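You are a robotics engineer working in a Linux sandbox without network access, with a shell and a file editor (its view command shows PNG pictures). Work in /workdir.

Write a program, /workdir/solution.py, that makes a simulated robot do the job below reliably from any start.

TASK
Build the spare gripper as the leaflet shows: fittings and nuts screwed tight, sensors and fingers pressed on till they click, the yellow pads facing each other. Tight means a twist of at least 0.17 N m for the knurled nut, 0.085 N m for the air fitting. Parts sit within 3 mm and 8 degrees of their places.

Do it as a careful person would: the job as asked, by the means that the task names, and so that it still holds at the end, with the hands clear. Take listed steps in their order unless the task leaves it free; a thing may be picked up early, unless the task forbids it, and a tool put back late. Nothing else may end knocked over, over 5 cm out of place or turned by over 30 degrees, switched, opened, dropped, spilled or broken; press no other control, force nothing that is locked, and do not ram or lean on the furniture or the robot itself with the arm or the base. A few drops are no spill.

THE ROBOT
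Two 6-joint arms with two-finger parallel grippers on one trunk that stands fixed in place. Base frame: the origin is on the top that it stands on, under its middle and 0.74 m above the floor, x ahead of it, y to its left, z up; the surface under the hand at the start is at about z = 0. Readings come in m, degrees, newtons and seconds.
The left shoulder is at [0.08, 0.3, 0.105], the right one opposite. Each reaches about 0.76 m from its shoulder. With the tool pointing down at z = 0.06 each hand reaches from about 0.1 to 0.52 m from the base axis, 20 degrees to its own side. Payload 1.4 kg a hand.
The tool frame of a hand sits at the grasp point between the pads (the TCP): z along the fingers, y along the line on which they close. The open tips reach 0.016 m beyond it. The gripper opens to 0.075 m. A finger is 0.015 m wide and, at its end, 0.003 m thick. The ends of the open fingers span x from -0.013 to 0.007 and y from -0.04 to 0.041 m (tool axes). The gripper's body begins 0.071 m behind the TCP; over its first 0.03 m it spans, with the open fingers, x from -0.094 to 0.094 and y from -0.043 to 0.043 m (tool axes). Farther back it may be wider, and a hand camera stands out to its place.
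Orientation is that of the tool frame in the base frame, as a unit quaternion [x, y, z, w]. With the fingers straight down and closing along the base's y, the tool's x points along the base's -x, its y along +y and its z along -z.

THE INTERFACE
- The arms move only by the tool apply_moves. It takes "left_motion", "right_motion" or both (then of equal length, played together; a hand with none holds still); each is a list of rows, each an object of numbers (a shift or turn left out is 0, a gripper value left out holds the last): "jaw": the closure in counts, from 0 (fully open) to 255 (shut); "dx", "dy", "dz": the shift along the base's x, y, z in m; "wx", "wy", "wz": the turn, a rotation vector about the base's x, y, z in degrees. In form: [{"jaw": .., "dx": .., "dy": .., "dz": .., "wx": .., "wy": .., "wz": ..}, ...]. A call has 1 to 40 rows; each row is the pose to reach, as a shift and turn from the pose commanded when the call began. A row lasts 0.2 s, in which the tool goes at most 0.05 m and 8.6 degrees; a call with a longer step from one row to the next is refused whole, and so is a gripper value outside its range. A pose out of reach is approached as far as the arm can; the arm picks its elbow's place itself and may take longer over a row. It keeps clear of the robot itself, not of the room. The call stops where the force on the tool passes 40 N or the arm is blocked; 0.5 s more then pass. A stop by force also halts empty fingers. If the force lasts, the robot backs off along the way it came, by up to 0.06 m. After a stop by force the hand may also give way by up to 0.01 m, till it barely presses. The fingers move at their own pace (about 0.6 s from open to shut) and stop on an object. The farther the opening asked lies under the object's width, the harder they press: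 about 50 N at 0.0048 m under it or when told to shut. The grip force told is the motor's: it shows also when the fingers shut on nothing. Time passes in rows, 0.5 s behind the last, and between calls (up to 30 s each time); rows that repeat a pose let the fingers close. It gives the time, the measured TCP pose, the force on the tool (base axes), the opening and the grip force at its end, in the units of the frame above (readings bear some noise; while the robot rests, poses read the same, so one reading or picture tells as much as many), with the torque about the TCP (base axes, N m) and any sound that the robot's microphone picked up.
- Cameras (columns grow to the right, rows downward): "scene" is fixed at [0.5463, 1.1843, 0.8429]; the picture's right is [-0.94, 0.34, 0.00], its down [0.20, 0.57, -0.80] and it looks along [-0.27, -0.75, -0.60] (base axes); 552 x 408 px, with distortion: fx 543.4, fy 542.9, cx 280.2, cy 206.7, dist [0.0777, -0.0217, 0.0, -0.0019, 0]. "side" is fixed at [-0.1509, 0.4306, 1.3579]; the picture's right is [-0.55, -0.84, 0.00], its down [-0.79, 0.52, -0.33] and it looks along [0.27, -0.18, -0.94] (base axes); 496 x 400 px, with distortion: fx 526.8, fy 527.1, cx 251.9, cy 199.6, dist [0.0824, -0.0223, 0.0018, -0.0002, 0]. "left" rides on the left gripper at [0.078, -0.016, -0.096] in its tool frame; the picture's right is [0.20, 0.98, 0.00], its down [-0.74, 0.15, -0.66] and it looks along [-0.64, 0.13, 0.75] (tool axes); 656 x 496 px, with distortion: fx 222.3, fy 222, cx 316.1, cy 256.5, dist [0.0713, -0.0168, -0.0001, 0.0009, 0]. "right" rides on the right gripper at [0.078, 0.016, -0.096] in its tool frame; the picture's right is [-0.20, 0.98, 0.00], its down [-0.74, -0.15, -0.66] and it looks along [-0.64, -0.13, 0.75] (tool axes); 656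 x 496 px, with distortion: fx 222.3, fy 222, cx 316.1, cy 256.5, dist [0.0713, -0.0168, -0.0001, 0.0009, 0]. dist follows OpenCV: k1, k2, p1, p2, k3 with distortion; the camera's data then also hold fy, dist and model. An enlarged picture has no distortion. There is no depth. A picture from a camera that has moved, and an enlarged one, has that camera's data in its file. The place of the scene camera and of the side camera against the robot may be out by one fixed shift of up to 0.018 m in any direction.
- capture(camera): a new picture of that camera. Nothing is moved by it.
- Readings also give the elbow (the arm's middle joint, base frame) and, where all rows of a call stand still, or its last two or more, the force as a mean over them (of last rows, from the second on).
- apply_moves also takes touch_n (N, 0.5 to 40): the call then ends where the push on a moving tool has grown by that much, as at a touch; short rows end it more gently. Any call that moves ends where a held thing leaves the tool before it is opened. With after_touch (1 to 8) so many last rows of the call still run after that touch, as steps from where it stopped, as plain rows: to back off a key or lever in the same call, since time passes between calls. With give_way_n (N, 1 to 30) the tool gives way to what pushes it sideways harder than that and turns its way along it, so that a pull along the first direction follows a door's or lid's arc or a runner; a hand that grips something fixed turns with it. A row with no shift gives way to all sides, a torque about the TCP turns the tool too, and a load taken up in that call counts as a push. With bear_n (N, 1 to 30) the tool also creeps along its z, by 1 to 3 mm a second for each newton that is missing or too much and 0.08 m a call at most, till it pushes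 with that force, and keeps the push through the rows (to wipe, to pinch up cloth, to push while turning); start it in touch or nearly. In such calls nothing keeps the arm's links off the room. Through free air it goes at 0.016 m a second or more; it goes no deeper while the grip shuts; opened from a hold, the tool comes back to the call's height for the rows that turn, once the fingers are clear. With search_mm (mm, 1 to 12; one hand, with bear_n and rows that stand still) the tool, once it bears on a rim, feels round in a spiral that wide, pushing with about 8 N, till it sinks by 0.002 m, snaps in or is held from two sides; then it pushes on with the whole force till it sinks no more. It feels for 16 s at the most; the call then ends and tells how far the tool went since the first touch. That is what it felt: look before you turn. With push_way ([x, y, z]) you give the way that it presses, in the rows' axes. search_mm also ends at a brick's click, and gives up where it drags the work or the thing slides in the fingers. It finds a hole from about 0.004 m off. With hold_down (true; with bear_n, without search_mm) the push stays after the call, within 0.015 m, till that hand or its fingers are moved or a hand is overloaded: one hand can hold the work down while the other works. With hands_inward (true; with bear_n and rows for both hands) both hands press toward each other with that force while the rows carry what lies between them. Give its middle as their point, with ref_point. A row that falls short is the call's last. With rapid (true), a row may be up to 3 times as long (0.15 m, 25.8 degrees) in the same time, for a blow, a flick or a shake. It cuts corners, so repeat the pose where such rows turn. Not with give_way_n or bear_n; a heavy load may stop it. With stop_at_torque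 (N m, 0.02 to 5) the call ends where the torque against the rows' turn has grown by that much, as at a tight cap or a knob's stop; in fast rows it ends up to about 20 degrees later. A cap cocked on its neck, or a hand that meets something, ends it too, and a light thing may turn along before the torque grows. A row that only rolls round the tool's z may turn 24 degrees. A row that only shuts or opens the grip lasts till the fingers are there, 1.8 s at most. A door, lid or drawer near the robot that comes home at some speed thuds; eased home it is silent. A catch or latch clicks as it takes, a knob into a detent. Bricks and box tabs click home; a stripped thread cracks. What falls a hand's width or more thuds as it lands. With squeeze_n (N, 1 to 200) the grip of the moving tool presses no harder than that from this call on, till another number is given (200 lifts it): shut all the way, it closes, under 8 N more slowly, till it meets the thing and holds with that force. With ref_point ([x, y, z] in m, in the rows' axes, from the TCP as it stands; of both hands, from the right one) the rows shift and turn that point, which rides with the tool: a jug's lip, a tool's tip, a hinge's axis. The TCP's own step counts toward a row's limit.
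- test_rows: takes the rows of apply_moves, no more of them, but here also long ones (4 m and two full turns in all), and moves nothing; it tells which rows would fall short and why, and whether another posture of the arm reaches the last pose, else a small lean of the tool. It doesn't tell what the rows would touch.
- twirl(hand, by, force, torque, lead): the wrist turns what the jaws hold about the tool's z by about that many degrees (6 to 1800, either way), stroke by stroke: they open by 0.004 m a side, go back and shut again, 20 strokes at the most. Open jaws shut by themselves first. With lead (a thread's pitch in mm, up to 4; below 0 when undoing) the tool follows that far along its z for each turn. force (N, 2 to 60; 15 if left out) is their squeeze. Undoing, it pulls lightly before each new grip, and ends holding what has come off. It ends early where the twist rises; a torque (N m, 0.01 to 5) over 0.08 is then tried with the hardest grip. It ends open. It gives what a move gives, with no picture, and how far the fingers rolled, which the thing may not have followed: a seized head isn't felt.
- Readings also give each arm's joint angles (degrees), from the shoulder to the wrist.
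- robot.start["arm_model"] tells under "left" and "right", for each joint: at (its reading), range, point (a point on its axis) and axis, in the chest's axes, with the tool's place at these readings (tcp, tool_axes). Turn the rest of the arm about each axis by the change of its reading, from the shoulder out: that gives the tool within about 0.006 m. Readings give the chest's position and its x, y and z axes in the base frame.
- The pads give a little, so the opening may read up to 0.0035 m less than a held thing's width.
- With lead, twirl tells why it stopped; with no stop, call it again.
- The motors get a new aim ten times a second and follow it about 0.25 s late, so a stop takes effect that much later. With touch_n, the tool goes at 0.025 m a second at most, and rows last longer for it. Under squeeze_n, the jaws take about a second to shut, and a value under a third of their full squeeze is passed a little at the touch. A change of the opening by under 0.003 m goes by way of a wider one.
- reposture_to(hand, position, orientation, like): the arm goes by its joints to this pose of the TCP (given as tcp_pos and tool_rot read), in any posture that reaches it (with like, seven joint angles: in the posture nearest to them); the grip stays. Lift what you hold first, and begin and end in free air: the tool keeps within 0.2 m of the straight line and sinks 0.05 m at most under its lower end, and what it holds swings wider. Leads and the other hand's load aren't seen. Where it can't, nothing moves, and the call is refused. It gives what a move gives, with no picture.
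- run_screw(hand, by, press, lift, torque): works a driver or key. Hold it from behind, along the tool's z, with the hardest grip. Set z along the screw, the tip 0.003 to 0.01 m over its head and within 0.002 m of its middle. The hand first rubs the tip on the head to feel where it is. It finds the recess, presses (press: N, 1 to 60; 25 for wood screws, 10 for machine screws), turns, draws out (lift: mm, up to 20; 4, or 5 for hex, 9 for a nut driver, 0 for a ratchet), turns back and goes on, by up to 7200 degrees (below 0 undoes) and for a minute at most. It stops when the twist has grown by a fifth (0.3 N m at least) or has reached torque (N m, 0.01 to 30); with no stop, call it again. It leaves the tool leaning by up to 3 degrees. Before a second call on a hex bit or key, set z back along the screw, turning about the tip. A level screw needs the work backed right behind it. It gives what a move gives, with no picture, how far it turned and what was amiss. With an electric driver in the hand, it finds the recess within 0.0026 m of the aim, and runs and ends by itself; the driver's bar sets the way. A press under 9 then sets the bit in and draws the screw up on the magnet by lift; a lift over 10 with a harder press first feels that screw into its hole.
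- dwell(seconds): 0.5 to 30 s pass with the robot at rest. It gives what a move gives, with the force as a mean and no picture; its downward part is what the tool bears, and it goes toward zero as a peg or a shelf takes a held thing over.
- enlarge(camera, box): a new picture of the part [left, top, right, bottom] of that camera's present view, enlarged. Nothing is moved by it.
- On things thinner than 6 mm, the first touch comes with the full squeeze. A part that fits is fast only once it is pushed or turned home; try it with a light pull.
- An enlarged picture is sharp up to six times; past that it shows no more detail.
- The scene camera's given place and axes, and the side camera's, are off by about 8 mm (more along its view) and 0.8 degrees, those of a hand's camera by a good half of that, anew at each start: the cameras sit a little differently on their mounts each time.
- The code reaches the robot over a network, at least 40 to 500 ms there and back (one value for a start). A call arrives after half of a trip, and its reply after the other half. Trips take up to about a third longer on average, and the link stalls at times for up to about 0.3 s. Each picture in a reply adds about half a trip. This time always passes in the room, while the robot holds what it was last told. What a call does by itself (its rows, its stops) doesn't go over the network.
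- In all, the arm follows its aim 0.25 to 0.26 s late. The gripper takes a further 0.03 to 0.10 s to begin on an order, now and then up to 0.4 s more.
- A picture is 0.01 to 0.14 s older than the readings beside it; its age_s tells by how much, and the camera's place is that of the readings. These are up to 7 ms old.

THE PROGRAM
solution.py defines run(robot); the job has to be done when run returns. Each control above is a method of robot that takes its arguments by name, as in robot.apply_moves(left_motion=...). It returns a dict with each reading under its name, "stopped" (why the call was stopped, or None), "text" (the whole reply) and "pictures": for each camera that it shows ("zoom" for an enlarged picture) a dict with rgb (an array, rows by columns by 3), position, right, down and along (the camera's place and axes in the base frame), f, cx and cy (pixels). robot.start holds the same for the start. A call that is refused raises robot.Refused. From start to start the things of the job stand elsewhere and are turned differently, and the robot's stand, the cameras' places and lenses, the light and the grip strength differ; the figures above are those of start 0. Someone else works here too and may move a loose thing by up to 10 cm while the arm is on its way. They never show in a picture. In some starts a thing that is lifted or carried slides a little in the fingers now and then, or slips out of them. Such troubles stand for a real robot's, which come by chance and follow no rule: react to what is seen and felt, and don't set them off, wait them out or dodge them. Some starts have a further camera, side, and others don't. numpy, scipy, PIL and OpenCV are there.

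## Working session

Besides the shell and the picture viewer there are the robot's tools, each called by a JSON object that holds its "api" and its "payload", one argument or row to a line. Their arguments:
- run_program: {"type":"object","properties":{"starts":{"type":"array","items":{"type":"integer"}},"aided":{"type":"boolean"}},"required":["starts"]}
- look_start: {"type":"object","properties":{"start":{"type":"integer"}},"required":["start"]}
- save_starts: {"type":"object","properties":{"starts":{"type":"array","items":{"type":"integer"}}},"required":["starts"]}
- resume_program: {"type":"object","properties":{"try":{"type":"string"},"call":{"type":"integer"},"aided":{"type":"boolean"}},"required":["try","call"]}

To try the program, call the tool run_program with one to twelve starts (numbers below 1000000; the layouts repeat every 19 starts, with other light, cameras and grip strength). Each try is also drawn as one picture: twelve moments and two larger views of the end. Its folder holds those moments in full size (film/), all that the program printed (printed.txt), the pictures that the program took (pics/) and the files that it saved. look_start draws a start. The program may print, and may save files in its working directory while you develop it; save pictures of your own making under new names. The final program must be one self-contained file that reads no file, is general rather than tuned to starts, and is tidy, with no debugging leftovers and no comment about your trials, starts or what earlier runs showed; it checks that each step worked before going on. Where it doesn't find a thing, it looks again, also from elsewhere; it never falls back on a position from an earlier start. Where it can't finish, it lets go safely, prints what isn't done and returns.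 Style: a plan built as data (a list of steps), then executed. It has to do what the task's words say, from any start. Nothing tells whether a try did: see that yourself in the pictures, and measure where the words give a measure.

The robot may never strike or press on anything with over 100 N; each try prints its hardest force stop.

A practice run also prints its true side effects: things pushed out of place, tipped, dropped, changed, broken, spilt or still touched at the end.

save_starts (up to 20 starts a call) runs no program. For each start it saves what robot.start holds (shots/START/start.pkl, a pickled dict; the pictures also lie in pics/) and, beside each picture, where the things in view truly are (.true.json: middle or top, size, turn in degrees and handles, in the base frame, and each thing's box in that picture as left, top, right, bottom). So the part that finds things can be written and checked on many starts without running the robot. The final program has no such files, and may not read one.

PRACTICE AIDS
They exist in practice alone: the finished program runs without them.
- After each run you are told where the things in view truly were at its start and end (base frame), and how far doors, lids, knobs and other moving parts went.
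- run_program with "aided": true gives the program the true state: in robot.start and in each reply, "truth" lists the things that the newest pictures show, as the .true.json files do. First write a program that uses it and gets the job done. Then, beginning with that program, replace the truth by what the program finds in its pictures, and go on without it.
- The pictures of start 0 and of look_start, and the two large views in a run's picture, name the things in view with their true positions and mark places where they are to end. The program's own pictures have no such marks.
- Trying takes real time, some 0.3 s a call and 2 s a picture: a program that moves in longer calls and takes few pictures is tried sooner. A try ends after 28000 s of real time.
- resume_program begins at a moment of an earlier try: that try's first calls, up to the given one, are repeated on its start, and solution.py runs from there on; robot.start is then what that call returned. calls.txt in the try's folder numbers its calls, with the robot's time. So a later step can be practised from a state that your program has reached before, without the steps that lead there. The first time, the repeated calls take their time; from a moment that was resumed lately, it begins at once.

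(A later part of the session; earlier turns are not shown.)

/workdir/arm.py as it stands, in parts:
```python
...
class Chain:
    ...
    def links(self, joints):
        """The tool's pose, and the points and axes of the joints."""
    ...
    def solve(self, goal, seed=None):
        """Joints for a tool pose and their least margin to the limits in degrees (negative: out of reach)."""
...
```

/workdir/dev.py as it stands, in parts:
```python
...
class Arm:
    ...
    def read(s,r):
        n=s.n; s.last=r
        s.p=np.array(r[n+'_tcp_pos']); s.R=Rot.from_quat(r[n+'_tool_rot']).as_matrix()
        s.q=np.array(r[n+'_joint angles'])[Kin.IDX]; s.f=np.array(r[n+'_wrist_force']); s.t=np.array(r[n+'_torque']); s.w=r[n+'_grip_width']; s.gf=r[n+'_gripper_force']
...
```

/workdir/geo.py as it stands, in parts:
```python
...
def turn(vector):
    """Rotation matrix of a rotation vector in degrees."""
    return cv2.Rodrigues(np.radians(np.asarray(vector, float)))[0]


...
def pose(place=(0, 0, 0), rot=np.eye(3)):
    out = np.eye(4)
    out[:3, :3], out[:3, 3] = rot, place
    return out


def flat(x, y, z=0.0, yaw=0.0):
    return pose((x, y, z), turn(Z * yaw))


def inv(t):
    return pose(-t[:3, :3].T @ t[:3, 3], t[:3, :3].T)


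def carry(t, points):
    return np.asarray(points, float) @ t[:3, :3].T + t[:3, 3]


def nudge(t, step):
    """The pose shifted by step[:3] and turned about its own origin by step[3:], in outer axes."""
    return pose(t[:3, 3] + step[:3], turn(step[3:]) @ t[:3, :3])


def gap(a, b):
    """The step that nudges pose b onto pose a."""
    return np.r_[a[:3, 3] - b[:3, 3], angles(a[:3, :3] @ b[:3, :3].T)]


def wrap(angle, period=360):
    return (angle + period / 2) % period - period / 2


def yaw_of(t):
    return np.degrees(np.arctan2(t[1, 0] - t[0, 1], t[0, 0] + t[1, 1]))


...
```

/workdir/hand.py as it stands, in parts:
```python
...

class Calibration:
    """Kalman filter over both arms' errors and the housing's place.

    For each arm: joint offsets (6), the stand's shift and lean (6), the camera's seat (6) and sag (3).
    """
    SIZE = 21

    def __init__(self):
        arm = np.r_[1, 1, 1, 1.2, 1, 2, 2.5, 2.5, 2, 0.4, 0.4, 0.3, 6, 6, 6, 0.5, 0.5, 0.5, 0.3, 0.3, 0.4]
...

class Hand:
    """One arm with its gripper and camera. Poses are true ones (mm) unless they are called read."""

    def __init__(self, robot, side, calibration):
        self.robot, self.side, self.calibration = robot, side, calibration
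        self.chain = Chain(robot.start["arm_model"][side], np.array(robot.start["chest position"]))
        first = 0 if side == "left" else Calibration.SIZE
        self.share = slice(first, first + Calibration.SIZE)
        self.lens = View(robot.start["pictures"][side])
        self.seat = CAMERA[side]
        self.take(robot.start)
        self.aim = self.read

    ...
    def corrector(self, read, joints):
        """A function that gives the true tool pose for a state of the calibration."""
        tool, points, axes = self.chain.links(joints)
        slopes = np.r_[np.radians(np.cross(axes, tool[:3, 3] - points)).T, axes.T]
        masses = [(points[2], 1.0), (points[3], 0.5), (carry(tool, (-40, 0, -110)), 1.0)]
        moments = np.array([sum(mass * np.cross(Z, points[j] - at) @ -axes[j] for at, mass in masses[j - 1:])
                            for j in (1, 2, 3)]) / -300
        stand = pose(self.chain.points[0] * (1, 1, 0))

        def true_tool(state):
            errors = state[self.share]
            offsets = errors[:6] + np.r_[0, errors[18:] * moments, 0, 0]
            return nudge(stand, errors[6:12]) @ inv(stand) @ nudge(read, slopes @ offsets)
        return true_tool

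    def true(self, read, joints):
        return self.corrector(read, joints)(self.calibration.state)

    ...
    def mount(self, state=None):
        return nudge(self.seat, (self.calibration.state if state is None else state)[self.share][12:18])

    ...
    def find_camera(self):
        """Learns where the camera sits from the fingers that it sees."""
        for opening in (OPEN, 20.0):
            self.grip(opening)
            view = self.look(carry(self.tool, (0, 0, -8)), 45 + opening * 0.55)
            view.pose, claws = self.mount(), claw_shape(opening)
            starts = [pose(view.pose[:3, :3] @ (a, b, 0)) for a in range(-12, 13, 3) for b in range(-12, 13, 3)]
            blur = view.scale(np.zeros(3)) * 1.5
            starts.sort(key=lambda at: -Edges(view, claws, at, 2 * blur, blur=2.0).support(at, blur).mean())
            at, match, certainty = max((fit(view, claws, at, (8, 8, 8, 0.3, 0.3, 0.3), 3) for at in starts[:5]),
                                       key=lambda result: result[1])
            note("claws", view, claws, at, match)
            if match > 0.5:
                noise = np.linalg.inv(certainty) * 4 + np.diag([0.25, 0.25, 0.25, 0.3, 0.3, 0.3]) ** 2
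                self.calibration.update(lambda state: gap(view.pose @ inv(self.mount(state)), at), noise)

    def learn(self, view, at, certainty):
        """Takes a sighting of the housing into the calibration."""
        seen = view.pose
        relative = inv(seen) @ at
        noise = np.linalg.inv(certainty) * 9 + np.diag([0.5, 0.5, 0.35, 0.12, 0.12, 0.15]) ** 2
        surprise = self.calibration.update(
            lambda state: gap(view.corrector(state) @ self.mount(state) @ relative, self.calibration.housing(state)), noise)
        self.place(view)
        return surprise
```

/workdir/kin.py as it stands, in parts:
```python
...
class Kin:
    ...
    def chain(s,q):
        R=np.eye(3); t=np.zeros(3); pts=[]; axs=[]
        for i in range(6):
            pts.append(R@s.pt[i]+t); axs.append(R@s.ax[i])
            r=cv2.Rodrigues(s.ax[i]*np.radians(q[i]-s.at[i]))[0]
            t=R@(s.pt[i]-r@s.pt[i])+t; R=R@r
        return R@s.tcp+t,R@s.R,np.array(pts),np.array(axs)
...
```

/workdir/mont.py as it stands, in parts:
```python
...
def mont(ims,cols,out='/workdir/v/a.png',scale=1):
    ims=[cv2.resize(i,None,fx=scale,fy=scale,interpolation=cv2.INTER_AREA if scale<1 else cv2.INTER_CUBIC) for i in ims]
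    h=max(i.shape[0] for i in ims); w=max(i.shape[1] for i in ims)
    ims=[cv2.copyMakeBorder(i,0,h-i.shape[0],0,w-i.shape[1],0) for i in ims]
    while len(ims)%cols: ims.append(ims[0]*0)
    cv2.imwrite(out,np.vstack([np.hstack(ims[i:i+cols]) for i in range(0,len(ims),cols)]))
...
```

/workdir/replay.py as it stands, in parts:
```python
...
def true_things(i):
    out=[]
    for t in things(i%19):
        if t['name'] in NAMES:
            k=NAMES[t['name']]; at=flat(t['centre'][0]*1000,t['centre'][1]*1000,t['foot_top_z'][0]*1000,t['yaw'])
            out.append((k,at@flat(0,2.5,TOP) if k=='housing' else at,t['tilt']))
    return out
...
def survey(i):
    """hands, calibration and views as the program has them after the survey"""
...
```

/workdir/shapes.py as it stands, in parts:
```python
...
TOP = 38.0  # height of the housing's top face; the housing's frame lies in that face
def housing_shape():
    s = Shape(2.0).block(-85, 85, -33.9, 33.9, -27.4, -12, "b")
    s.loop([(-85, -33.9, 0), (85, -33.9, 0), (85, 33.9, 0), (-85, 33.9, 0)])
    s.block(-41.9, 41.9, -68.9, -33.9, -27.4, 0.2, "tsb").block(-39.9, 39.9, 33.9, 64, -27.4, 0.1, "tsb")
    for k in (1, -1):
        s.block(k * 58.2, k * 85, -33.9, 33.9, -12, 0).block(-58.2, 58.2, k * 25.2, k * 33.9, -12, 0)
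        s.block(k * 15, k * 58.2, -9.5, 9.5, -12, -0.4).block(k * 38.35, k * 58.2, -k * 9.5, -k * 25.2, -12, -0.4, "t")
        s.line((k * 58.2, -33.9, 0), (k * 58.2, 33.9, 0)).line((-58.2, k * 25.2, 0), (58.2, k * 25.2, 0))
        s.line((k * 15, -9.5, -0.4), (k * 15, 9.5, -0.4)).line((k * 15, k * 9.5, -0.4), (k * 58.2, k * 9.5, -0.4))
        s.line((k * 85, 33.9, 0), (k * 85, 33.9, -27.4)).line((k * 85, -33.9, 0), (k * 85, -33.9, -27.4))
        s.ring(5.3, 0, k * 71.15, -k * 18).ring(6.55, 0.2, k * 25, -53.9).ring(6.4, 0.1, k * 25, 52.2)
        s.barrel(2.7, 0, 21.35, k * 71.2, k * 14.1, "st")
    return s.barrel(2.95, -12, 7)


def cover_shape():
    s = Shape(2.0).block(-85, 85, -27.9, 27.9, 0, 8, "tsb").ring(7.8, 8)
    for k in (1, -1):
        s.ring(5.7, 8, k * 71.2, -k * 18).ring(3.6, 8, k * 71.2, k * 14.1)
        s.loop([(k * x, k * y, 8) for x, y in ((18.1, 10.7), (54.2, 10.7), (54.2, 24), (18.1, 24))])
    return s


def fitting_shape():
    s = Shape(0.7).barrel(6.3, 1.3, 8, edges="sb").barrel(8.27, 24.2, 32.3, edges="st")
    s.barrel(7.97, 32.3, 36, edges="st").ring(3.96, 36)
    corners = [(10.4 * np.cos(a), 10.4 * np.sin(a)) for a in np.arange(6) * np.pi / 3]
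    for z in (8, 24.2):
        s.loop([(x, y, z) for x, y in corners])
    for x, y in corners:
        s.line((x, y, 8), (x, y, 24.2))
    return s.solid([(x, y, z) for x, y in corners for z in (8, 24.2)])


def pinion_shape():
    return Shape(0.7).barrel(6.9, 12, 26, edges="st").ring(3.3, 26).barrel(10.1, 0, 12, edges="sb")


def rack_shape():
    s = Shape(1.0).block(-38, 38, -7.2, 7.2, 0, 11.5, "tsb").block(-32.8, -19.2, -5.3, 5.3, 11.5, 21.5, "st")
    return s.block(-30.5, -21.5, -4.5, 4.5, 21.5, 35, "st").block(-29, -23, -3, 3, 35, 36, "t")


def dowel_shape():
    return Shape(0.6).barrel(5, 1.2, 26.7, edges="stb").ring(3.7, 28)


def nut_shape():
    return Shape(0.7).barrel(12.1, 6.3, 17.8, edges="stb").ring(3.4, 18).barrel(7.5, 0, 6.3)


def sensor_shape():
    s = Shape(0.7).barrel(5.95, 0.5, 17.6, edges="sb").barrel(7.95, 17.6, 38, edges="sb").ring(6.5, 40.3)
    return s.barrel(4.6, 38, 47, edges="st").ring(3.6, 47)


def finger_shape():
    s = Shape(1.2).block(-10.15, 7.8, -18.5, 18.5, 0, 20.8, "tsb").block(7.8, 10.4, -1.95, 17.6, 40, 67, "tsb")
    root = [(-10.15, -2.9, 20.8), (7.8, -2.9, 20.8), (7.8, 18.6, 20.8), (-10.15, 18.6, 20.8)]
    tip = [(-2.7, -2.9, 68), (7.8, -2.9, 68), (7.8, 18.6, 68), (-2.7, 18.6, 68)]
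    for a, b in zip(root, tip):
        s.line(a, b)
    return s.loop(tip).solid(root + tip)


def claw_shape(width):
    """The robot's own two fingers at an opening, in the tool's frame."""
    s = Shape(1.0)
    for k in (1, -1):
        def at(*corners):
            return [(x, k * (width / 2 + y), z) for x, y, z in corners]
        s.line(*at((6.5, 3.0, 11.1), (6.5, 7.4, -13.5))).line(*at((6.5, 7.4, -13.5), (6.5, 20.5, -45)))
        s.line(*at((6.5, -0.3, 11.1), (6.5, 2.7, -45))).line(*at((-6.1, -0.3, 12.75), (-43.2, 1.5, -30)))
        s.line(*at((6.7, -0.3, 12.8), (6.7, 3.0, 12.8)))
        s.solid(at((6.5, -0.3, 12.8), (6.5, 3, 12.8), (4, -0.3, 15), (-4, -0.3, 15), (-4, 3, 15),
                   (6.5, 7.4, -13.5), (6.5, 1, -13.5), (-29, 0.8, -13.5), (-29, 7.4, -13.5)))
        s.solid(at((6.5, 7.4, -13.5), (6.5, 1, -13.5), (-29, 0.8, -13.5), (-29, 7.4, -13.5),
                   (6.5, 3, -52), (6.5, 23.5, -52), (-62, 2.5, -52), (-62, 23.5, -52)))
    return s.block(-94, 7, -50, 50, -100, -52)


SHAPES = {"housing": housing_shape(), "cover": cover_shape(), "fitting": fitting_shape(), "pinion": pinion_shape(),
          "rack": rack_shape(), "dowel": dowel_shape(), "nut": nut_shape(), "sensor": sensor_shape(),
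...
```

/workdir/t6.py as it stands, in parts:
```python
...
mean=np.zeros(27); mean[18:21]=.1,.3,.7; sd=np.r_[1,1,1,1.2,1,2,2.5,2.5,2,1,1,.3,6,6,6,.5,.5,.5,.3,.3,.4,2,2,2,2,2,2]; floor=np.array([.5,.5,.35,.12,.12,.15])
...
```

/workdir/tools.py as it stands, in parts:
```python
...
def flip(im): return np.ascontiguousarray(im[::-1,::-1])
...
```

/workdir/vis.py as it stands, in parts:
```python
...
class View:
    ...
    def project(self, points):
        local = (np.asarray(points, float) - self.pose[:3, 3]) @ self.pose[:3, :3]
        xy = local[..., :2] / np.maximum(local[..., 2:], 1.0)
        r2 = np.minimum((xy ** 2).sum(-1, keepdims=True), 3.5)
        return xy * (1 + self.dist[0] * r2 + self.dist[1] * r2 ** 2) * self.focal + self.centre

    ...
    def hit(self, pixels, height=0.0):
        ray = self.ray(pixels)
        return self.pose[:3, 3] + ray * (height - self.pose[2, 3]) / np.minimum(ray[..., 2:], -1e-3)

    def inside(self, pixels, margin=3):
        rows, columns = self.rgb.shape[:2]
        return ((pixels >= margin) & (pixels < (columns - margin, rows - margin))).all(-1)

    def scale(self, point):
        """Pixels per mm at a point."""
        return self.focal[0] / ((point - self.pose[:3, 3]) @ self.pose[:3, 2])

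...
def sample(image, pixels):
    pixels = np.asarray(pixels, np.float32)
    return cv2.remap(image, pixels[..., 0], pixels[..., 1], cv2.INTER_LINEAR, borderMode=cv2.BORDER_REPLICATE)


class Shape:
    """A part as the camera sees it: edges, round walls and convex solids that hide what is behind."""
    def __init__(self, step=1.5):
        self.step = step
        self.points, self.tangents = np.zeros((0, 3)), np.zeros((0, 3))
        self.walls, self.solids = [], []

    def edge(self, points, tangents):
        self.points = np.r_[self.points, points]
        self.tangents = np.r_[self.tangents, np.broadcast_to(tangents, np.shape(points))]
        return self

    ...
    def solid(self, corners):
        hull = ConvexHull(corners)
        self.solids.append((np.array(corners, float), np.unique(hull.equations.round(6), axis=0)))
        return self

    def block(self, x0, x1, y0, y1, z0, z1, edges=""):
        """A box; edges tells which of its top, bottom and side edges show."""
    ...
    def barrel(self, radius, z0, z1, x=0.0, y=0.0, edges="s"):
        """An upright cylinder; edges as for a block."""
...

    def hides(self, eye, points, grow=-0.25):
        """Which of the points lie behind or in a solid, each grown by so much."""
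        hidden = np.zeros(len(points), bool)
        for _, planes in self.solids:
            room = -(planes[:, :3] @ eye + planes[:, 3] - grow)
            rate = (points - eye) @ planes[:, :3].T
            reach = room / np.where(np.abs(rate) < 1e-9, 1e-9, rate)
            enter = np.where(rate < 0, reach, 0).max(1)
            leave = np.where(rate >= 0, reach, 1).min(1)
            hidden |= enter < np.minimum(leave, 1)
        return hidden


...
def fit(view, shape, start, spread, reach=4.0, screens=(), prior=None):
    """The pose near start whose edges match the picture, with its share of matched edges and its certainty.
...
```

```bash
cd /workdir
python3 - <<'E'
s=open('vis.py').read()
s=s.replace('''        self.walls, self.solids = [], []

''','''        self.walls, self.solids, self.coat = [], [], "grey"

    def paint(self, coat):
        """Sets the paint of the solids that follow."""
        self.coat = coat
        return self

''')
s=s.replace("np.unique(hull.equations.round(6), axis=0)))","np.unique(hull.equations.round(6), axis=0), self.coat))")
s=s.replace("for _, planes in self.solids:","for _, planes, _ in self.solids:")
s=s.replace('''    def hides(self, eye''','''    def join(self, other, at):
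        """Adds another shape at a pose."""
        self.edge(carry(at, other.points), other.tangents @ at[:3, :3].T)
        self.walls += [(*carry(at, wall[:3]), wall[3]) for wall in other.walls]
        self.solids += [(carry(at, corners), planes @ inv(at), coat) for corners, planes, coat in other.solids]
        return self

    def corners(self):
        return np.vstack([corners for corners, _, _ in self.solids])

    def distance(self, points, coat=None):
        """About how far each point is from the solids (of one paint); negative inside."""
        return np.min([(points @ planes[:, :3].T + planes[:, 3]).max(1)
                       for _, planes, paint in self.solids if coat in (None, paint)], 0)

    def hides(self, eye''')
open('vis.py','w').write(s)

s=open('shapes.py').read()
s=s.replace('''"tsb").block(-39.9, 39.9, 33.9, 64, -27.4, 0.1, "tsb")''','''"tsb")
    s.paint("slate").block(-39.9, 39.9, 33.9, 64, -27.4, 0.1, "tsb").paint("grey")''')
s=s.replace("s = Shape(2.0).block(-85, 85, -27.9",'s = Shape(2.0).paint("orange").block(-85, 85, -27.9')
s=s.replace('''    s = Shape(0.7).barrel(6.3, 1.3, 8, edges="sb").barrel(8.27, 24.2, 32.3, edges="st")
    s.barrel(7.97, 32.3, 36, edges="st").ring(3.96, 36)''','''    s = Shape(0.7).paint("blue").barrel(7.97, 32.3, 36, edges="st").ring(3.96, 36).paint("chrome")
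    s.barrel(6.3, 1.3, 8, edges="sb").barrel(8.27, 24.2, 32.3, edges="st")''')
s=s.replace("return Shape(0.7).barrel(6.9, 12",'return Shape(0.7).paint("brass").barrel(6.9, 12')
s=s.replace("Shape(0.6).barrel(5,",'Shape(0.6).paint("chrome").barrel(5,')
s=s.replace("Shape(0.7).barrel(12.1,",'Shape(0.7).paint("brass").barrel(12.1,')
s=s.replace('''    s = Shape(0.7).barrel(5.95, 0.5, 17.6, edges="sb").barrel(7.95, 17.6, 38, edges="sb").ring(6.5, 40.3)
    return s.barrel(4.6''','''    s = Shape(0.7).paint("yellow").barrel(7.95, 17.6, 38, edges="sb").ring(6.5, 40.3).paint("chrome")
    return s.barrel(5.95, 0.5, 17.6, edges="sb").barrel(4.6''')
s=s.replace('''    s = Shape(1.2).block(-10.15, 7.8, -18.5, 18.5, 0, 20.8, "tsb").block(7.8, 10.4, -1.95, 17.6, 40, 67, "tsb")''','''    s = Shape(1.2).paint("yellow").block(7.8, 10.4, -1.95, 17.6, 40, 67, "tsb")
    s.paint("black").block(-10.15, 7.8, -18.5, 18.5, 0, 20.8, "tsb")''')
open('shapes.py','w').write(s)
E
cat > sight.py <<'E'
from shapes import *

# Log colour against the table's (green, red over green, blue over green), and the spread of each.
PAINTS = {"table": ((-0.03, 0, 0), (0.13, 0.035, 0.035)), "shade": ((-0.3, 0, 0), (0.3, 0.035, 0.035)),
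          "grey": ((-0.1, 0.13, -0.12), (0.45, 0.04, 0.04)), "slate": ((-0.85, 0.12, -0.08), (0.3, 0.04, 0.04)),
          "mirror": ((-0.3, 0.03, -0.04), (0.5, 0.08, 0.07)), "black": ((-2.8, 0.1, -0.07), (0.7, 0.2, 0.2)),
          "orange": ((-0.55, 1.02, -1.7), (0.4, 0.12, 0.5)), "yellow": ((0.1, 0.24, -2.3), (0.45, 0.08, 0.7)),
          "brass": ((-0.65, 0.37, -1.2), (0.65, 0.09, 0.42)), "blue": ((0, -0.27, 0.3), (0.35, 0.1, 0.08))}
COATS = {"bare": ("table", "shade"), "grey": ("grey", "slate"), "chrome": ("grey", "slate", "mirror")}


def chroma(rgb):
    tones = np.log(cv2.GaussianBlur(rgb.astype(np.float32), (0, 0), 1.0) + 4)
    return tones - tones[..., 1:2] * np.float32((1, 0, 1))


def pixel_grid(view, step):
    return np.mgrid[step // 2:view.rgb.shape[0]:step, step // 2:view.rgb.shape[1]:step][::-1].reshape(2, -1).T


def silhouette(view, shape, at, canvas=None, values=None):
    """Draws the solids of a shape, the nearest last, each with its value."""
    canvas = np.zeros(view.rgb.shape[:2], np.uint8) if canvas is None else canvas
    solids = [(carry(at, corners), coat) for corners, _, coat in shape.solids]
    for corners, coat in sorted(solids, key=lambda solid: -np.linalg.norm(solid[0].mean(0) - view.pose[:3, 3])):
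        if ((corners - view.pose[:3, 3]) @ view.pose[:3, 2]).min() > 5:
            hull = cv2.convexHull((view.project(corners) * 8).round().astype(np.int32))
            cv2.fillConvexPoly(canvas, hull, values[coat] if values else 1, shift=3)
    return canvas


def grown(mask, radius):
    size = 2 * int(max(radius, 1)) + 1
    return cv2.dilate(mask.astype(np.uint8), cv2.getStructuringElement(cv2.MORPH_ELLIPSE, (size, size))) > 0


def table_colour(views):
    """The commonest colour of the table in front of the robot, as one camera renders it."""
    tones = []
    for view in views:
        pixels = pixel_grid(view, 8)
        x, y, _ = view.hit(pixels).T
        tones.append(chroma(view.rgb)[tuple(pixels[(x > 60) & (x < 400) & (np.abs(y) < 400)].T[::-1])])
    tones = np.vstack(tones)
    mode = np.median(tones, 0)
    for width in (0.15, 0.08, 0.05, 0.03, 0.03):
        mode = np.average(tones, 0, np.exp(-0.5 * (((tones - mode) / (width, 0.5, width)) ** 2).sum(1)))
    return mode


class Paints:
    """For each pixel of a view, how likely it shows each paint."""

    def __init__(self, view, table):
        red, green, blue = cv2.split((chroma(view.rgb) - table).astype(np.float32))
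        self.free = ~grown(silhouette(view, *view.screens[0][:2]), 4) if view.screens else np.ones(red.shape, bool)
        weight = np.exp(-0.5 * (red ** 2 + blue ** 2) / 0.04 ** 2 - 0.5 * (green / 0.6) ** 2) * self.free
        smooth = lambda image: cv2.blur(cv2.blur(image.astype(np.float32), (41, 41)), (41, 41))
        green = green - smooth(weight * green) / (smooth(weight) + 0.01)
        odds = {name: np.exp(-0.5 * sum(((tone - m) / s) ** 2 for tone, m, s in zip((green, red, blue), mean, spread)))
                / np.prod(spread) ** 0.5 for name, (mean, spread) in PAINTS.items()}
        total = sum(odds.values()) + 0.02
        self.shares = {name: (255 * value / total).astype(np.uint8) for name, value in odds.items()}

    def __getitem__(self, coat):
        return sum(self.shares[name] for name in COATS.get(coat, (coat,))).astype(np.float32) / 255


def likeness(view, shape, at):
    """How well a shape's paints fill its outline and end there (0 to 1), and how much of it is in view."""
    coats = {coat: i + 1 for i, coat in enumerate(sorted({coat for _, _, coat in shape.solids}))}
    margin = int(np.clip(3 * view.scale(at[:3, 3]), 3, 15))
    pixels = view.project(carry(at, shape.corners()))
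    low, high = pixels.min(0) - margin, pixels.max(0) + margin
    left, top = np.clip(low, 0, None).astype(int)
    right, bottom = np.clip(high + 1, 0, view.rgb.shape[1::-1]).astype(int)
    window = np.s_[top:bottom, left:right]
    labels = silhouette(view, shape, at, values=coats)[window]
    if not labels.any():
        return 0.0, 0.0
    free, inner = view.paints.free[window], labels > 0
    rim = grown(inner, margin) & ~grown(inner, margin / 3) & free
    seen = (inner & free).sum() / inner.sum() * labels.size / np.prod(high - low)
    scores, weights = [], []
    for coat, label in coats.items():
        share = sum(view.paints.shares[name][window] for name in COATS.get(coat, (coat,))) / 255
        own = (labels == label) & free
        near = rim & grown(own, margin)
        if own.sum() > 3:
            scores.append(share[own].mean() * (1 - (share[near].mean() if near.any() else 0)) ** 0.5 + 0.03)
            weights.append(own.sum() ** 0.5)
    return (float(np.exp(np.average(np.log(scores), weights=weights))), min(seen, 1.0)) if scores else (0.0, 0.0)


class Stance:
    """One way in which a kind of part rests on the table, with probe points in and around its main paint."""

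    def __init__(self, shape, coat, rest, period):
        self.shape, self.coat, self.rest = shape, coat, rest
        self.upright = rest[2, 2] > 0.9
        corners = carry(rest, np.vstack([points for points, _, paint in shape.solids if paint == coat]))
        self.size = np.ptp(corners, axis=0)[:2].max()
        self.step = max(2.0, self.size / 22)
        self.yaws = np.arange(0, period, 10.0 if self.size > 60 else 20.0) if period else [0.0]
        margin = 1.5 * self.step
        cloud = np.random.default_rng(0).uniform(corners.min(0) - (2 * margin, 2 * margin, 0),
                                                 corners.max(0) + (2 * margin, 2 * margin, 0), (4000, 3))
        depth = shape.distance(carry(inv(rest), cloud), coat)
        count = 40 if self.size > 100 else 16
        inner, outer = cloud[depth < -0.8][:count], cloud[(depth > margin) & (depth < 2 * margin)][:count]
        self.anchor = inner.mean(0)
        self.probes = np.r_[inner, outer] - self.anchor
        self.weights = np.r_[np.ones(count), -0.7 * np.ones(count)].astype(np.float32) / count

    def sweep(self, view, near=None, most=3):
        """Likely poses in a view, by paint alone; near is a point and a radius to keep to."""
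        key = cv2.GaussianBlur(np.where(view.paints.free, view.paints[self.coat], 0.2).astype(np.float32), (0, 0), 1.2)
        pixels = pixel_grid(view, 2 if self.size < 60 else 3)
        blur = cv2.blur(key, (int(self.step) * 2 - 1,) * 2)
        seeds = view.hit(pixels[blur[tuple(pixels.T[::-1])] > 0.45], self.anchor[2])
        middle, radius = near or (view.pose[:3, 3], 450)
        seeds = seeds[np.linalg.norm(seeds[:, :2] - middle[:2], axis=1) < radius]
        seeds = seeds[np.unique((seeds[:, :2] // self.step) @ (1, 4096), return_index=True)[1]].astype(np.float32)
        key[[0, -1]] = key[:, [0, -1]] = 0.2
        if len(seeds) > 300 and self.size < 100:
            ring = np.array([turn(Z * a) @ X * (self.size / 2 + 3) for a in range(0, 360, 45)])
            seeds = seeds[sample(key, view.project(seeds[:, None] + ring)).mean(1) < 0.6]
        if not len(seeds):
            return []
        scores = np.array([sample(key, view.project(seeds[:, None] + self.probes @ turn(Z * yaw).T)) @ self.weights
                           for yaw in self.yaws])
        poses = []
        while len(poses) < most and scores.max() > 0.3:
            j, i = np.unravel_index(scores.argmax(), scores.shape)
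            poses.append(pose(seeds[i], turn(Z * self.yaws[j])) @ pose(-self.anchor) @ self.rest)
            same = np.abs(wrap(np.array(self.yaws) - self.yaws[j])) < 100
            scores[np.ix_(same, np.linalg.norm(seeds - seeds[i], axis=1) < 0.6 * self.size + 5)] = 0
        return poses


class Sighting:
    """A shape fitted in a view, starting from a pose; worth (0 to 1) tells how convincing it is."""

    def __init__(self, view, shape, start, spread, reach, screens=()):
        self.view, self.shape = view, shape
        self.at, self.match, self.certainty = fit(view, shape, start, spread, reach, view.screens + list(screens))
        self.relative = inv(view.pose) @ self.at
        self.like, self.seen = likeness(view, shape, self.at)
        self.worth = (self.match * self.like) ** 0.5
E
cat > t9.py <<'E'
from replay import *
from sight import *
import sys,time
pal=dict(table=(200,170,140),shade=(150,120,100),grey=(200,200,200),slate=(90,90,90),mirror=(255,0,255),black=(0,0,0),orange=(0,120,255),yellow=(0,255,255),brass=(0,130,130),blue=(255,60,0))
ims=[]
for i,j in [(6,1),(10,3),(8,12),(17,5),(13,8),(4,13)]:
    hands,cal,views=survey(i); v=views[j]; t=time.time(); tc=table_colour([w for w in views if w.hand is v.hand]); t1=time.time(); P=Paints(v,tc); print(tc,t1-t,time.time()-t1)
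    im=sum(P.shares[k][...,None]/255*np.array(c) for k,c in pal.items()); im=im+(1-sum(P.shares.values())/255)[...,None]*np.array((0,160,0)); im[~P.free]*=.5
    ims+=[flip(v.rgb[:,:,::-1]),flip(im.astype(np.uint8))]
mont(ims,4,scale=.55)
E
OMP_NUM_THREADS=1 python3 t9.py
```

```text
[-0.15  4.84  0.05] 0.11643028259277344 0.09705209732055664
[-0.12  4.91  0.03] 0.10772395133972168 0.08304715156555176
[-0.17  4.69  0.08] 0.07795834541320801 0.08083415031433105
[-0.16  4.6   0.02] 0.08905148506164551 0.06871175765991211
[-0.16  4.77  0.06] 0.07702255249023438 0.08702802658081055
[-0.08  4.85 -0.02] 0.10310912132263184 0.0735931396484375
```

View /workdir/v/a.png

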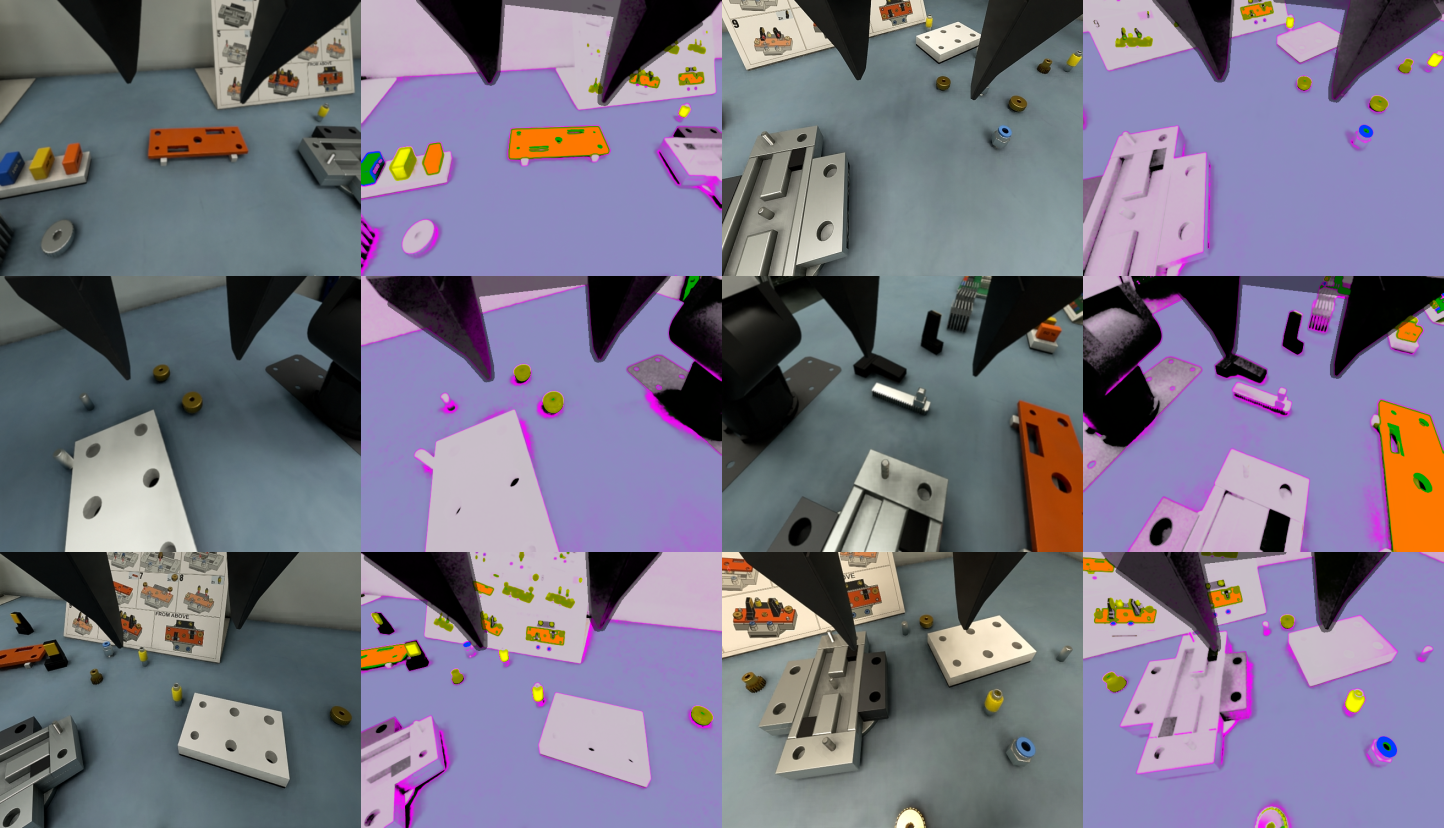

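```bash
cd /workdir && python3 - <<'E'
s=open('sight.py').read()
s=s.replace("/ np.prod(spread) ** 0.5 for name","/ np.prod(spread) ** 0.8 for name").replace("sum(odds.values()) + 0.02","sum(odds.values()) + 0.1")
s=s.replace('''        self.at, self.match, self.certainty = fit(view, shape, start, spread, reach, view.screens + list(screens))
''','''        self.at, self.match, certainty = fit(view, shape, start, spread, reach, view.screens + list(screens))
        self.noise = np.linalg.inv(certainty - 0.999 * np.diag(1 / np.asarray(spread, float) ** 2))
''')
open('sight.py','w').write(s)
s=open('shapes.py').read()
s=s.replace("return s.block(-94, 7, -50, 50, -100, -52)","return s.block(-94, 7, -50, 50, -100, -64)")
i=s.index('SHAPES = {'); open('shapes.py','w').write(s[:i].rstrip()+'\n')
E
cat > kinds.py <<'E'
from sight import *


class Kind:
    """A kind of part: its looks, how many there are and how it may rest.

    period is the turn after which it looks the same (0: round); base is the height of its frame when upright.
    """

    def __init__(self, name, count, shape, coat, period, base=0.0, falls=()):
        self.name, self.count, self.shape, self.period = name, count, shape, period
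        self.middle = (shape.corners().min(0) + shape.corners().max(0)) / 2
        self.stances = [Stance(shape, coat, pose(Z * base), period if period > 60 else 0)]
        for fall in falls:
            tipped = pose(rot=turn(fall)) @ pose(-self.middle)
            rest = pose(-Z * carry(tipped, shape.corners())[:, 2].min()) @ tipped
            self.stances.append(Stance(shape, coat, rest, 0 if rest[2, 2] < -0.9 else 360))


KINDS = {kind.name: kind for kind in (
    Kind("housing", 1, housing_shape(), "grey", 360, TOP),
    Kind("cover", 1, cover_shape(), "orange", 180, 12.0),
    Kind("sensor", 2, sensor_shape(), "yellow", 0, falls=[90 * Y]),
    Kind("fitting", 2, fitting_shape(), "blue", 60, falls=[90 * X]),
    Kind("nut", 2, nut_shape(), "brass", 0, falls=[90 * Y, 180 * Y]),
    Kind("pinion", 1, pinion_shape(), "brass", 0, falls=[90 * Y]),
    Kind("finger", 2, finger_shape(), "black", 360, falls=[90 * Y, -90 * Y, 90 * X, -90 * X]),
    Kind("rack", 2, rack_shape(), "grey", 360, falls=[90 * X, -90 * X]),
    Kind("dowel", 2, dowel_shape(), "chrome", 0, falls=[90 * Y]))}
SHAPES = {name: kind.shape for name, kind in KINDS.items()}


class Calibration:
    """Kalman filter over both arms' errors and the places of the parts.

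    For each arm: joint offsets (6), the stand's shift and lean (6), the camera's seat (6) and the tool's length.
    """
    ARM = 19

    def __init__(self):
        self.state = np.tile(np.r_[-0.1, 0.75, 0.1, 0, -0.2, 0, 2, 0, -4, 0, -0.9, 0, np.zeros(6), -2.5], 2)
        arm = np.r_[0.25, 0.35, 0.25, 2.3, 1.1, 2.5, 1.2, 2, 1.3, 0.2, 0.4, 0.2, 6, 6, 6, 0.5, 0.5, 0.5, 1.3]
        self.spread = np.diag(np.tile(arm, 2) ** 2)

    def add(self, count):
        """Room for so many more numbers; gives their indices."""
        self.state, self.spread = np.pad(self.state, (0, count)), np.pad(self.spread, (0, count))
        return np.arange(len(self.state) - count, len(self.state))

    def reset(self, indices, values, spread):
        self.state[indices] = values
        self.spread[indices, :] = self.spread[:, indices] = 0
        self.loosen(indices, spread)

    def loosen(self, indices, spread):
        self.spread[indices, indices] += np.asarray(spread, float) ** 2

    def update(self, misfit, noise, indices, gate=np.inf):
        """Takes in a measurement unless it is too surprising; misfit(state) is how far a state is from explaining it."""
        state, nudges = self.state, 0.01 * np.eye(len(self.state))[indices]
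        slopes = np.zeros((len(noise), len(state)))
        for _ in range(2):
            base = misfit(state)
            slopes[:, indices] = np.array([misfit(state + step) - base for step in nudges]).T / 0.01
            news = base + slopes @ (self.state - state)
            total = slopes @ self.spread @ slopes.T + noise
            gain = self.spread @ slopes.T @ np.linalg.inv(total)
            state = self.state - gain @ news
        if news @ np.linalg.solve(total, news) > gate:
            return False
        self.state, self.spread = state, self.spread - gain @ total @ gain.T
        return True


class Part:
    """One part. While it rests on the table, its place and turn are in the calibration."""

    def __init__(self, kind, calibration):
        self.kind, self.shape, self.calibration = kind, kind.shape, calibration
        self.slot, self.stance, self.site = calibration.add(3), None, None

    def put(self, at, stance, spread=(40, 40, 20)):
        place = at @ inv(stance.rest)
        self.stance = stance
        self.calibration.reset(self.slot, (place[0, 3], place[1, 3], yaw_of(place)), spread)

    def pose(self, state):
        x, y, yaw = state[self.slot]
        return flat(x, y, 0, yaw) @ self.stance.rest

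    @property
    def at(self):
        return self.pose(self.calibration.state)

    def learn(self, sighting, gate=30):
        """Takes a sighting of this part into the calibration; tells whether it fitted in."""
        view = sighting.view.hand.place(sighting.view)
        seen = view.pose @ sighting.relative
        spin = yaw_of(inv(seen) @ self.at)
        relative = sighting.relative @ flat(0, 0, 0, spin - (wrap(spin, self.kind.period) if self.kind.period else 0))
        ray, large = seen[:3, 3] - view.pose[:3, 3], self.stance.size > 100
        noise = 9 * sighting.noise + np.diag([0.6, 0.6, 0.45] + ([0.25, 0.25, 0.2] if large else [9, 9, 1])) ** 2
        noise[:3, :3] += np.outer(ray, ray) * (0.002 if large else 0.025) ** 2
        fitted = self.calibration.update(
            lambda state: gap(view.corrector(state) @ view.hand.mount(state) @ relative, self.pose(state)),
            noise, np.r_[view.hand.share, self.slot], gate)
        view.hand.place(view)
        return fitted


def spot(kind, view, others, near=None, rough=False):
    """The convincing sightings of a kind of part in a view, where none of the other parts is."""
    sightings = []
    for stance in kind.stances:
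        for start in stance.sweep(view, near, kind.count + 2):
            middle = carry(start, kind.middle)[None]
            if any(other.shape.distance(carry(inv(other.at), middle))[0] < 5 for other in others):
                continue
            slack = 3.0 if rough else 0.7 if stance.upright else 5.0
            if likeness(view, kind.shape, start)[0] > 0.3:
                sighting = Sighting(view, kind.shape, start, (8, 8, 2 * slack, slack, slack, 12), 2 * stance.step)
                sighting.stance = stance
                sightings += [sighting] * bool(sighting.worth > 0.45 and sighting.seen > 0.4)
    return sightings
E
python3 - <<'E'
s=open('/workdir/hand.py').read()
a=s.index('class Calibration:'); b=s.index('class Hand:'); s=s[:a]+s[b:]
s=s.replace("from shapes import *","from kinds import *")
s=s.replace('''        first = 0 if side == "left" else Calibration.SIZE
        self.share = slice(first, first + Calibration.SIZE)
''','''        self.share = np.arange(Calibration.ARM) + (0 if side == "left" else Calibration.ARM)
        self.home = self.chain.slopes(np.array([0, 26, 75, 80, 90, 0]))[1][:3, 3:]
        self.table = None
''')
a=s.index("        tool, points, axes = self.chain.links(joints)\n"); b=s.index("    def true(self")
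s=s[:a]+'''        slopes, stand = self.chain.slopes(joints)[1], pose(self.chain.points[0] * (1, 1, 0))

        def true_tool(state):
            errors = state[self.share]
            base = nudge(stand, errors[6:12] - np.r_[self.home @ errors[3:6], 0, 0, 0]) @ inv(stand)
            return base @ nudge(read, slopes @ errors[:6]) @ pose(Z * errors[18])
        return true_tool

'''+s[b:]
s=s.replace("inv(self.mount(state)), at), noise)","inv(self.mount(state)), at), noise, self.share)")
s=s[:s.index("    def learn(")].rstrip()+'\n'
open('/workdir/hand.py','w').write(s)
E
sed -i 's/from shapes import \*/from kinds import */' show.py; echo "geo.py vis.py shapes.py sight.py kinds.py arm.py hand.py" > modules.txt
cat > t10.py <<'E'
from replay import *
import sys,time
for i in map(int,sys.argv[1:]):
    hands,cal,views=survey(i); T=true_things(i)
    for h in hands.values():
        h.table=table_colour([v for v in views if v.hand is h])
    for v in views: v.hand.place(v); v.paints=Paints(v,v.hand.table)
    parts=[]; print('START',i)
    for kind in KINDS.values():
        t=time.time(); S=[s for v in views for s in spot(kind,v.hand.place(v),parts,rough=kind.name=='housing')]; dt=time.time()-t
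        S.sort(key=lambda s:-s.worth); groups=[]
        for s in S:
            s.mid=carry(s.at,kind.middle)
            for g in groups:
                if g[0].stance is s.stance and np.linalg.norm(g[0].mid-s.mid)<(70 if kind.name=='housing' else 25) and (kind.period<=60 and s.stance.upright or abs(wrap(yaw_of(s.at@inv(g[0].at)),kind.period or 360))<40):
                    if all(o.view is not s.view for o in g): g.append(s)
                    break
            else: groups.append([s])
        val=lambda g:sum((s.worth-.45)*s.seen for s in g); groups.sort(key=lambda g:-val(g)); out=[]; n=0
        for g in groups[:kind.count+2]:
            d=min(np.linalg.norm(carry(a,kind.middle)[:2]-g[0].mid[:2]) for k,a,_ in T if k==kind.name); tag=''
            if n<kind.count and all(np.linalg.norm(carry(p.at,p.kind.middle)-g[0].mid)>20 for p in parts):
                n+=1; p=Part(kind,cal); p.put(g[0].at,g[0].stance); tag='*'+''.join('+' if p.learn(s) else '-' for s in g); parts.append(p)
            out.append(f"[s{kind.stances.index(g[0].stance)} {val(g):.2f} n{len(g)} m{g[0].match:.2f} l{g[0].like:.2f} d{d:.0f}{tag}]")
        print(f'{kind.name:8s}{dt:4.1f}s',*out)
    print('err',[int(min(np.linalg.norm(carry(a,p.kind.middle)[:2]-carry(p.at,p.kind.middle)[:2]) for k,a,_ in T if k==p.kind.name)) for p in parts],flush=True)
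E
export OMP_NUM_THREADS=1; python3 t10.py 2 6 > v/a.txt 2>&1 & python3 t10.py 15 17 > v/b.txt 2>&1; wait; cat v/a.txt v/b.txt
```

```text
START 2
housing  6.1s [s0 0.30 n2 m0.78 l0.67 d7*+-]
cover    0.9s [s0 1.64 n5 m0.88 l0.87 d3*+++++]
sensor   0.9s [s0 0.58 n3 m0.73 l0.64 d3*+++] [s0 0.13 n1 m0.69 l0.49 d3*+]
fitting  0.7s [s0 0.28 n2 m0.56 l0.63 d2*++] [s0 0.17 n4 m0.63 l0.51 d3*++++] [s1 0.09 n1 m0.47 l0.61 d814] [s1 0.04 n1 m0.56 l0.42 d254]
nut      2.0s [s2 1.51 n6 m0.79 l0.88 d4*++++--] [s0 1.49 n6 m0.86 l0.82 d5] [s2 1.49 n5 m0.80 l0.74 d164*+++++] [s0 1.24 n4 m0.85 l0.72 d2]
pinion   0.8s [s1 0.55 n3 m0.64 l0.72 d265*+++] [s1 0.09 n1 m0.42 l0.70 d520] [s1 0.05 n1 m0.54 l0.46 d287]
finger   6.4s [s3 0.42 n2 m0.84 l0.55 d34*++] [s0 0.25 n3 m0.73 l0.49 d3*++-] [s4 0.24 n2 m0.69 l0.49 d12] [s4 0.19 n2 m0.78 l0.40 d79]
rack    15.7s [s0 0.87 n3 m0.72 l0.86 d3*+++] [s0 0.46 n2 m0.57 l0.85 d3] [s1 0.41 n3 m0.70 l0.77 d190*+++] [s2 0.39 n3 m0.53 l0.77 d18]
dowel    4.1s [s1 0.44 n2 m0.59 l0.77 d250*++] [s0 0.33 n2 m0.75 l0.53 d3*++] [s1 0.32 n4 m0.46 l0.69 d151] [s1 0.30 n1 m0.74 l0.83 d530]
err [4, 2, 2, 2, 1, 3, 6, 121, 260, 21, 3, 3, 187, 245, 2]
START 6
housing  8.3s [s0 0.04 n1 m0.35 l0.71 d10*-] [s0 0.01 n1 m0.63 l0.35 d12]
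cover    1.0s [s0 1.12 n5 m0.77 l0.88 d2*+++--] [s0 0.41 n2 m0.64 l0.74 d58]
sensor   1.0s [s0 0.75 n5 m0.64 l0.67 d2*+++++] [s0 0.52 n3 m0.59 l0.68 d6*+++] [s1 0.10 n2 m0.61 l0.45 d24] [s1 0.06 n1 m0.64 l0.40 d16]
fitting  0.8s [s1 0.44 n2 m0.62 l0.77 d8*++] [s0 0.16 n3 m0.59 l0.52 d2*++-] [s0 0.07 n2 m0.38 l0.65 d901]
nut      2.5s [s0 1.36 n4 m0.82 l0.79 d2*++++] [s2 1.33 n4 m0.77 l0.84 d8] [s0 1.05 n3 m0.81 l0.80 d2*+++] [s2 1.03 n3 m0.79 l0.80 d9]
pinion   1.5s [s1 0.13 n2 m0.59 l0.47 d500*+-] [s1 0.06 n1 m0.62 l0.43 d119] [s1 0.06 n1 m0.42 l0.63 d426]
finger   6.6s [s0 0.13 n1 m0.76 l0.44 d8*+] [s3 0.10 n1 m0.72 l0.43 d24*+] [s1 0.08 n1 m0.45 l0.63 d8] [s4 0.08 n1 m0.65 l0.43 d20]
rack    16.2s [s0 0.45 n3 m0.69 l0.71 d3*+++] [s1 0.21 n2 m0.49 l0.64 d227*+-] [s2 0.19 n2 m0.51 l0.64 d6] [s0 0.14 n1 m0.63 l0.56 d5]
dowel    4.4s [s1 0.70 n3 m0.70 l0.70 d605*+++] [s0 0.39 n2 m0.64 l0.68 d386*++] [s1 0.29 n1 m0.67 l0.81 d161] [s1 0.28 n2 m0.53 l0.70 d205]
err [15, 4, 2, 1, 1, 1, 0, 0, 504, 5, 18, 2, 218, 606, 386]
START 15
housing  5.9s [s0 0.48 n3 m0.64 l0.66 d4*+++]
cover    1.2s [s0 1.83 n5 m0.92 l0.86 d1*+++++]
sensor   0.8s [s0 0.54 n3 m0.71 l0.61 d10*+++] [s0 0.37 n3 m0.56 l0.64 d5*+++] [s1 0.07 n2 m0.54 l0.43 d23] [s1 0.02 n1 m0.67 l0.37 d14]
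fitting  0.5s [s0 0.20 n4 m0.52 l0.59 d3*++++] [s0 0.17 n2 m0.48 l0.65 d3*++] [s1 0.08 n1 m0.51 l0.56 d738]
nut      1.9s [s2 1.46 n5 m0.77 l0.75 d12*+++++] [s0 1.43 n5 m0.77 l0.77 d3] [s2 1.03 n3 m0.78 l0.86 d9*+++] [s0 0.92 n3 m0.73 l0.81 d3]
pinion   1.0s [s0 0.80 n3 m0.81 l0.72 d4*+++] [s1 0.72 n2 m0.88 l0.75 d9] [s1 0.20 n1 m0.59 l0.71 d3]
finger   6.4s [s4 0.27 n2 m0.71 l0.61 d14*+-] [s1 0.11 n2 m0.52 l0.58 d23*++] [s1 0.11 n1 m0.42 l0.75 d43] [s3 0.11 n1 m0.64 l0.48 d24]
rack    16.1s [s0 0.78 n4 m0.78 l0.74 d1*++++] [s0 0.40 n3 m0.54 l0.72 d2*+++] [s2 0.26 n2 m0.66 l0.60 d311] [s1 0.26 n1 m0.71 l0.70 d228]
dowel    4.5s [s1 0.48 n2 m0.67 l0.78 d463*+-] [s1 0.34 n1 m0.77 l0.81 d482*+] [s1 0.28 n1 m0.70 l0.77 d457] [s1 0.28 n1 m0.60 l0.89 d464]
err [1, 1, 1, 0, 1, 1, 3, 3, 0, 18, 15, 1, 1, 464, 496]
START 17
housing  8.4s [s0 0.41 n3 m0.71 l0.55 d10*+++]
cover    1.1s [s0 0.76 n2 m0.81 l0.87 d2*++] [s0 0.06 n1 m0.38 l0.68 d36] [s0 0.02 n1 m0.49 l0.47 d202]
sensor   0.7s [s0 0.66 n4 m0.54 l0.74 d7*++++] [s0 0.29 n2 m0.54 l0.66 d14*++] [s1 0.12 n2 m0.64 l0.43 d37] [s1 0.01 n1 m0.45 l0.47 d5]
fitting  1.0s [s0 0.50 n4 m0.66 l0.62 d4*++++] [s0 0.14 n3 m0.61 l0.43 d5*+++]
nut      2.6s [s2 1.99 n6 m0.80 l0.84 d6*++++++] [s0 1.90 n6 m0.79 l0.85 d4] [s2 1.22 n4 m0.80 l0.85 d14*++++] [s0 1.20 n4 m0.79 l0.82 d4]
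pinion   1.6s [s0 1.37 n5 m0.84 l0.84 d2*+++++] [s1 0.68 n2 m0.86 l0.76 d3] [s1 0.56 n2 m0.81 l0.75 d5]
finger   6.2s [s1 0.58 n3 m0.68 l0.93 d32*+--] [s0 0.33 n2 m0.58 l0.69 d14*++] [s4 0.10 n1 m0.45 l0.66 d113] [s4 0.03 n1 m0.42 l0.56 d21]
rack    14.3s [s1 0.23 n2 m0.60 l0.68 d247*+-] [s0 0.22 n2 m0.53 l0.75 d311*++] [s1 0.18 n1 m0.60 l0.74 d272] [s1 0.10 n1 m0.53 l0.58 d220]
dowel    4.2s [s0 0.46 n2 m0.70 l0.67 d2*++] [s1 0.35 n2 m0.69 l0.60 d16*++] [s1 0.25 n1 m0.82 l0.93 d198] [s1 0.22 n2 m0.50 l0.71 d257]
err [1, 1, 1, 0, 0, 1, 2, 3, 1, 25, 7, 237, 310, 1, 10]
```

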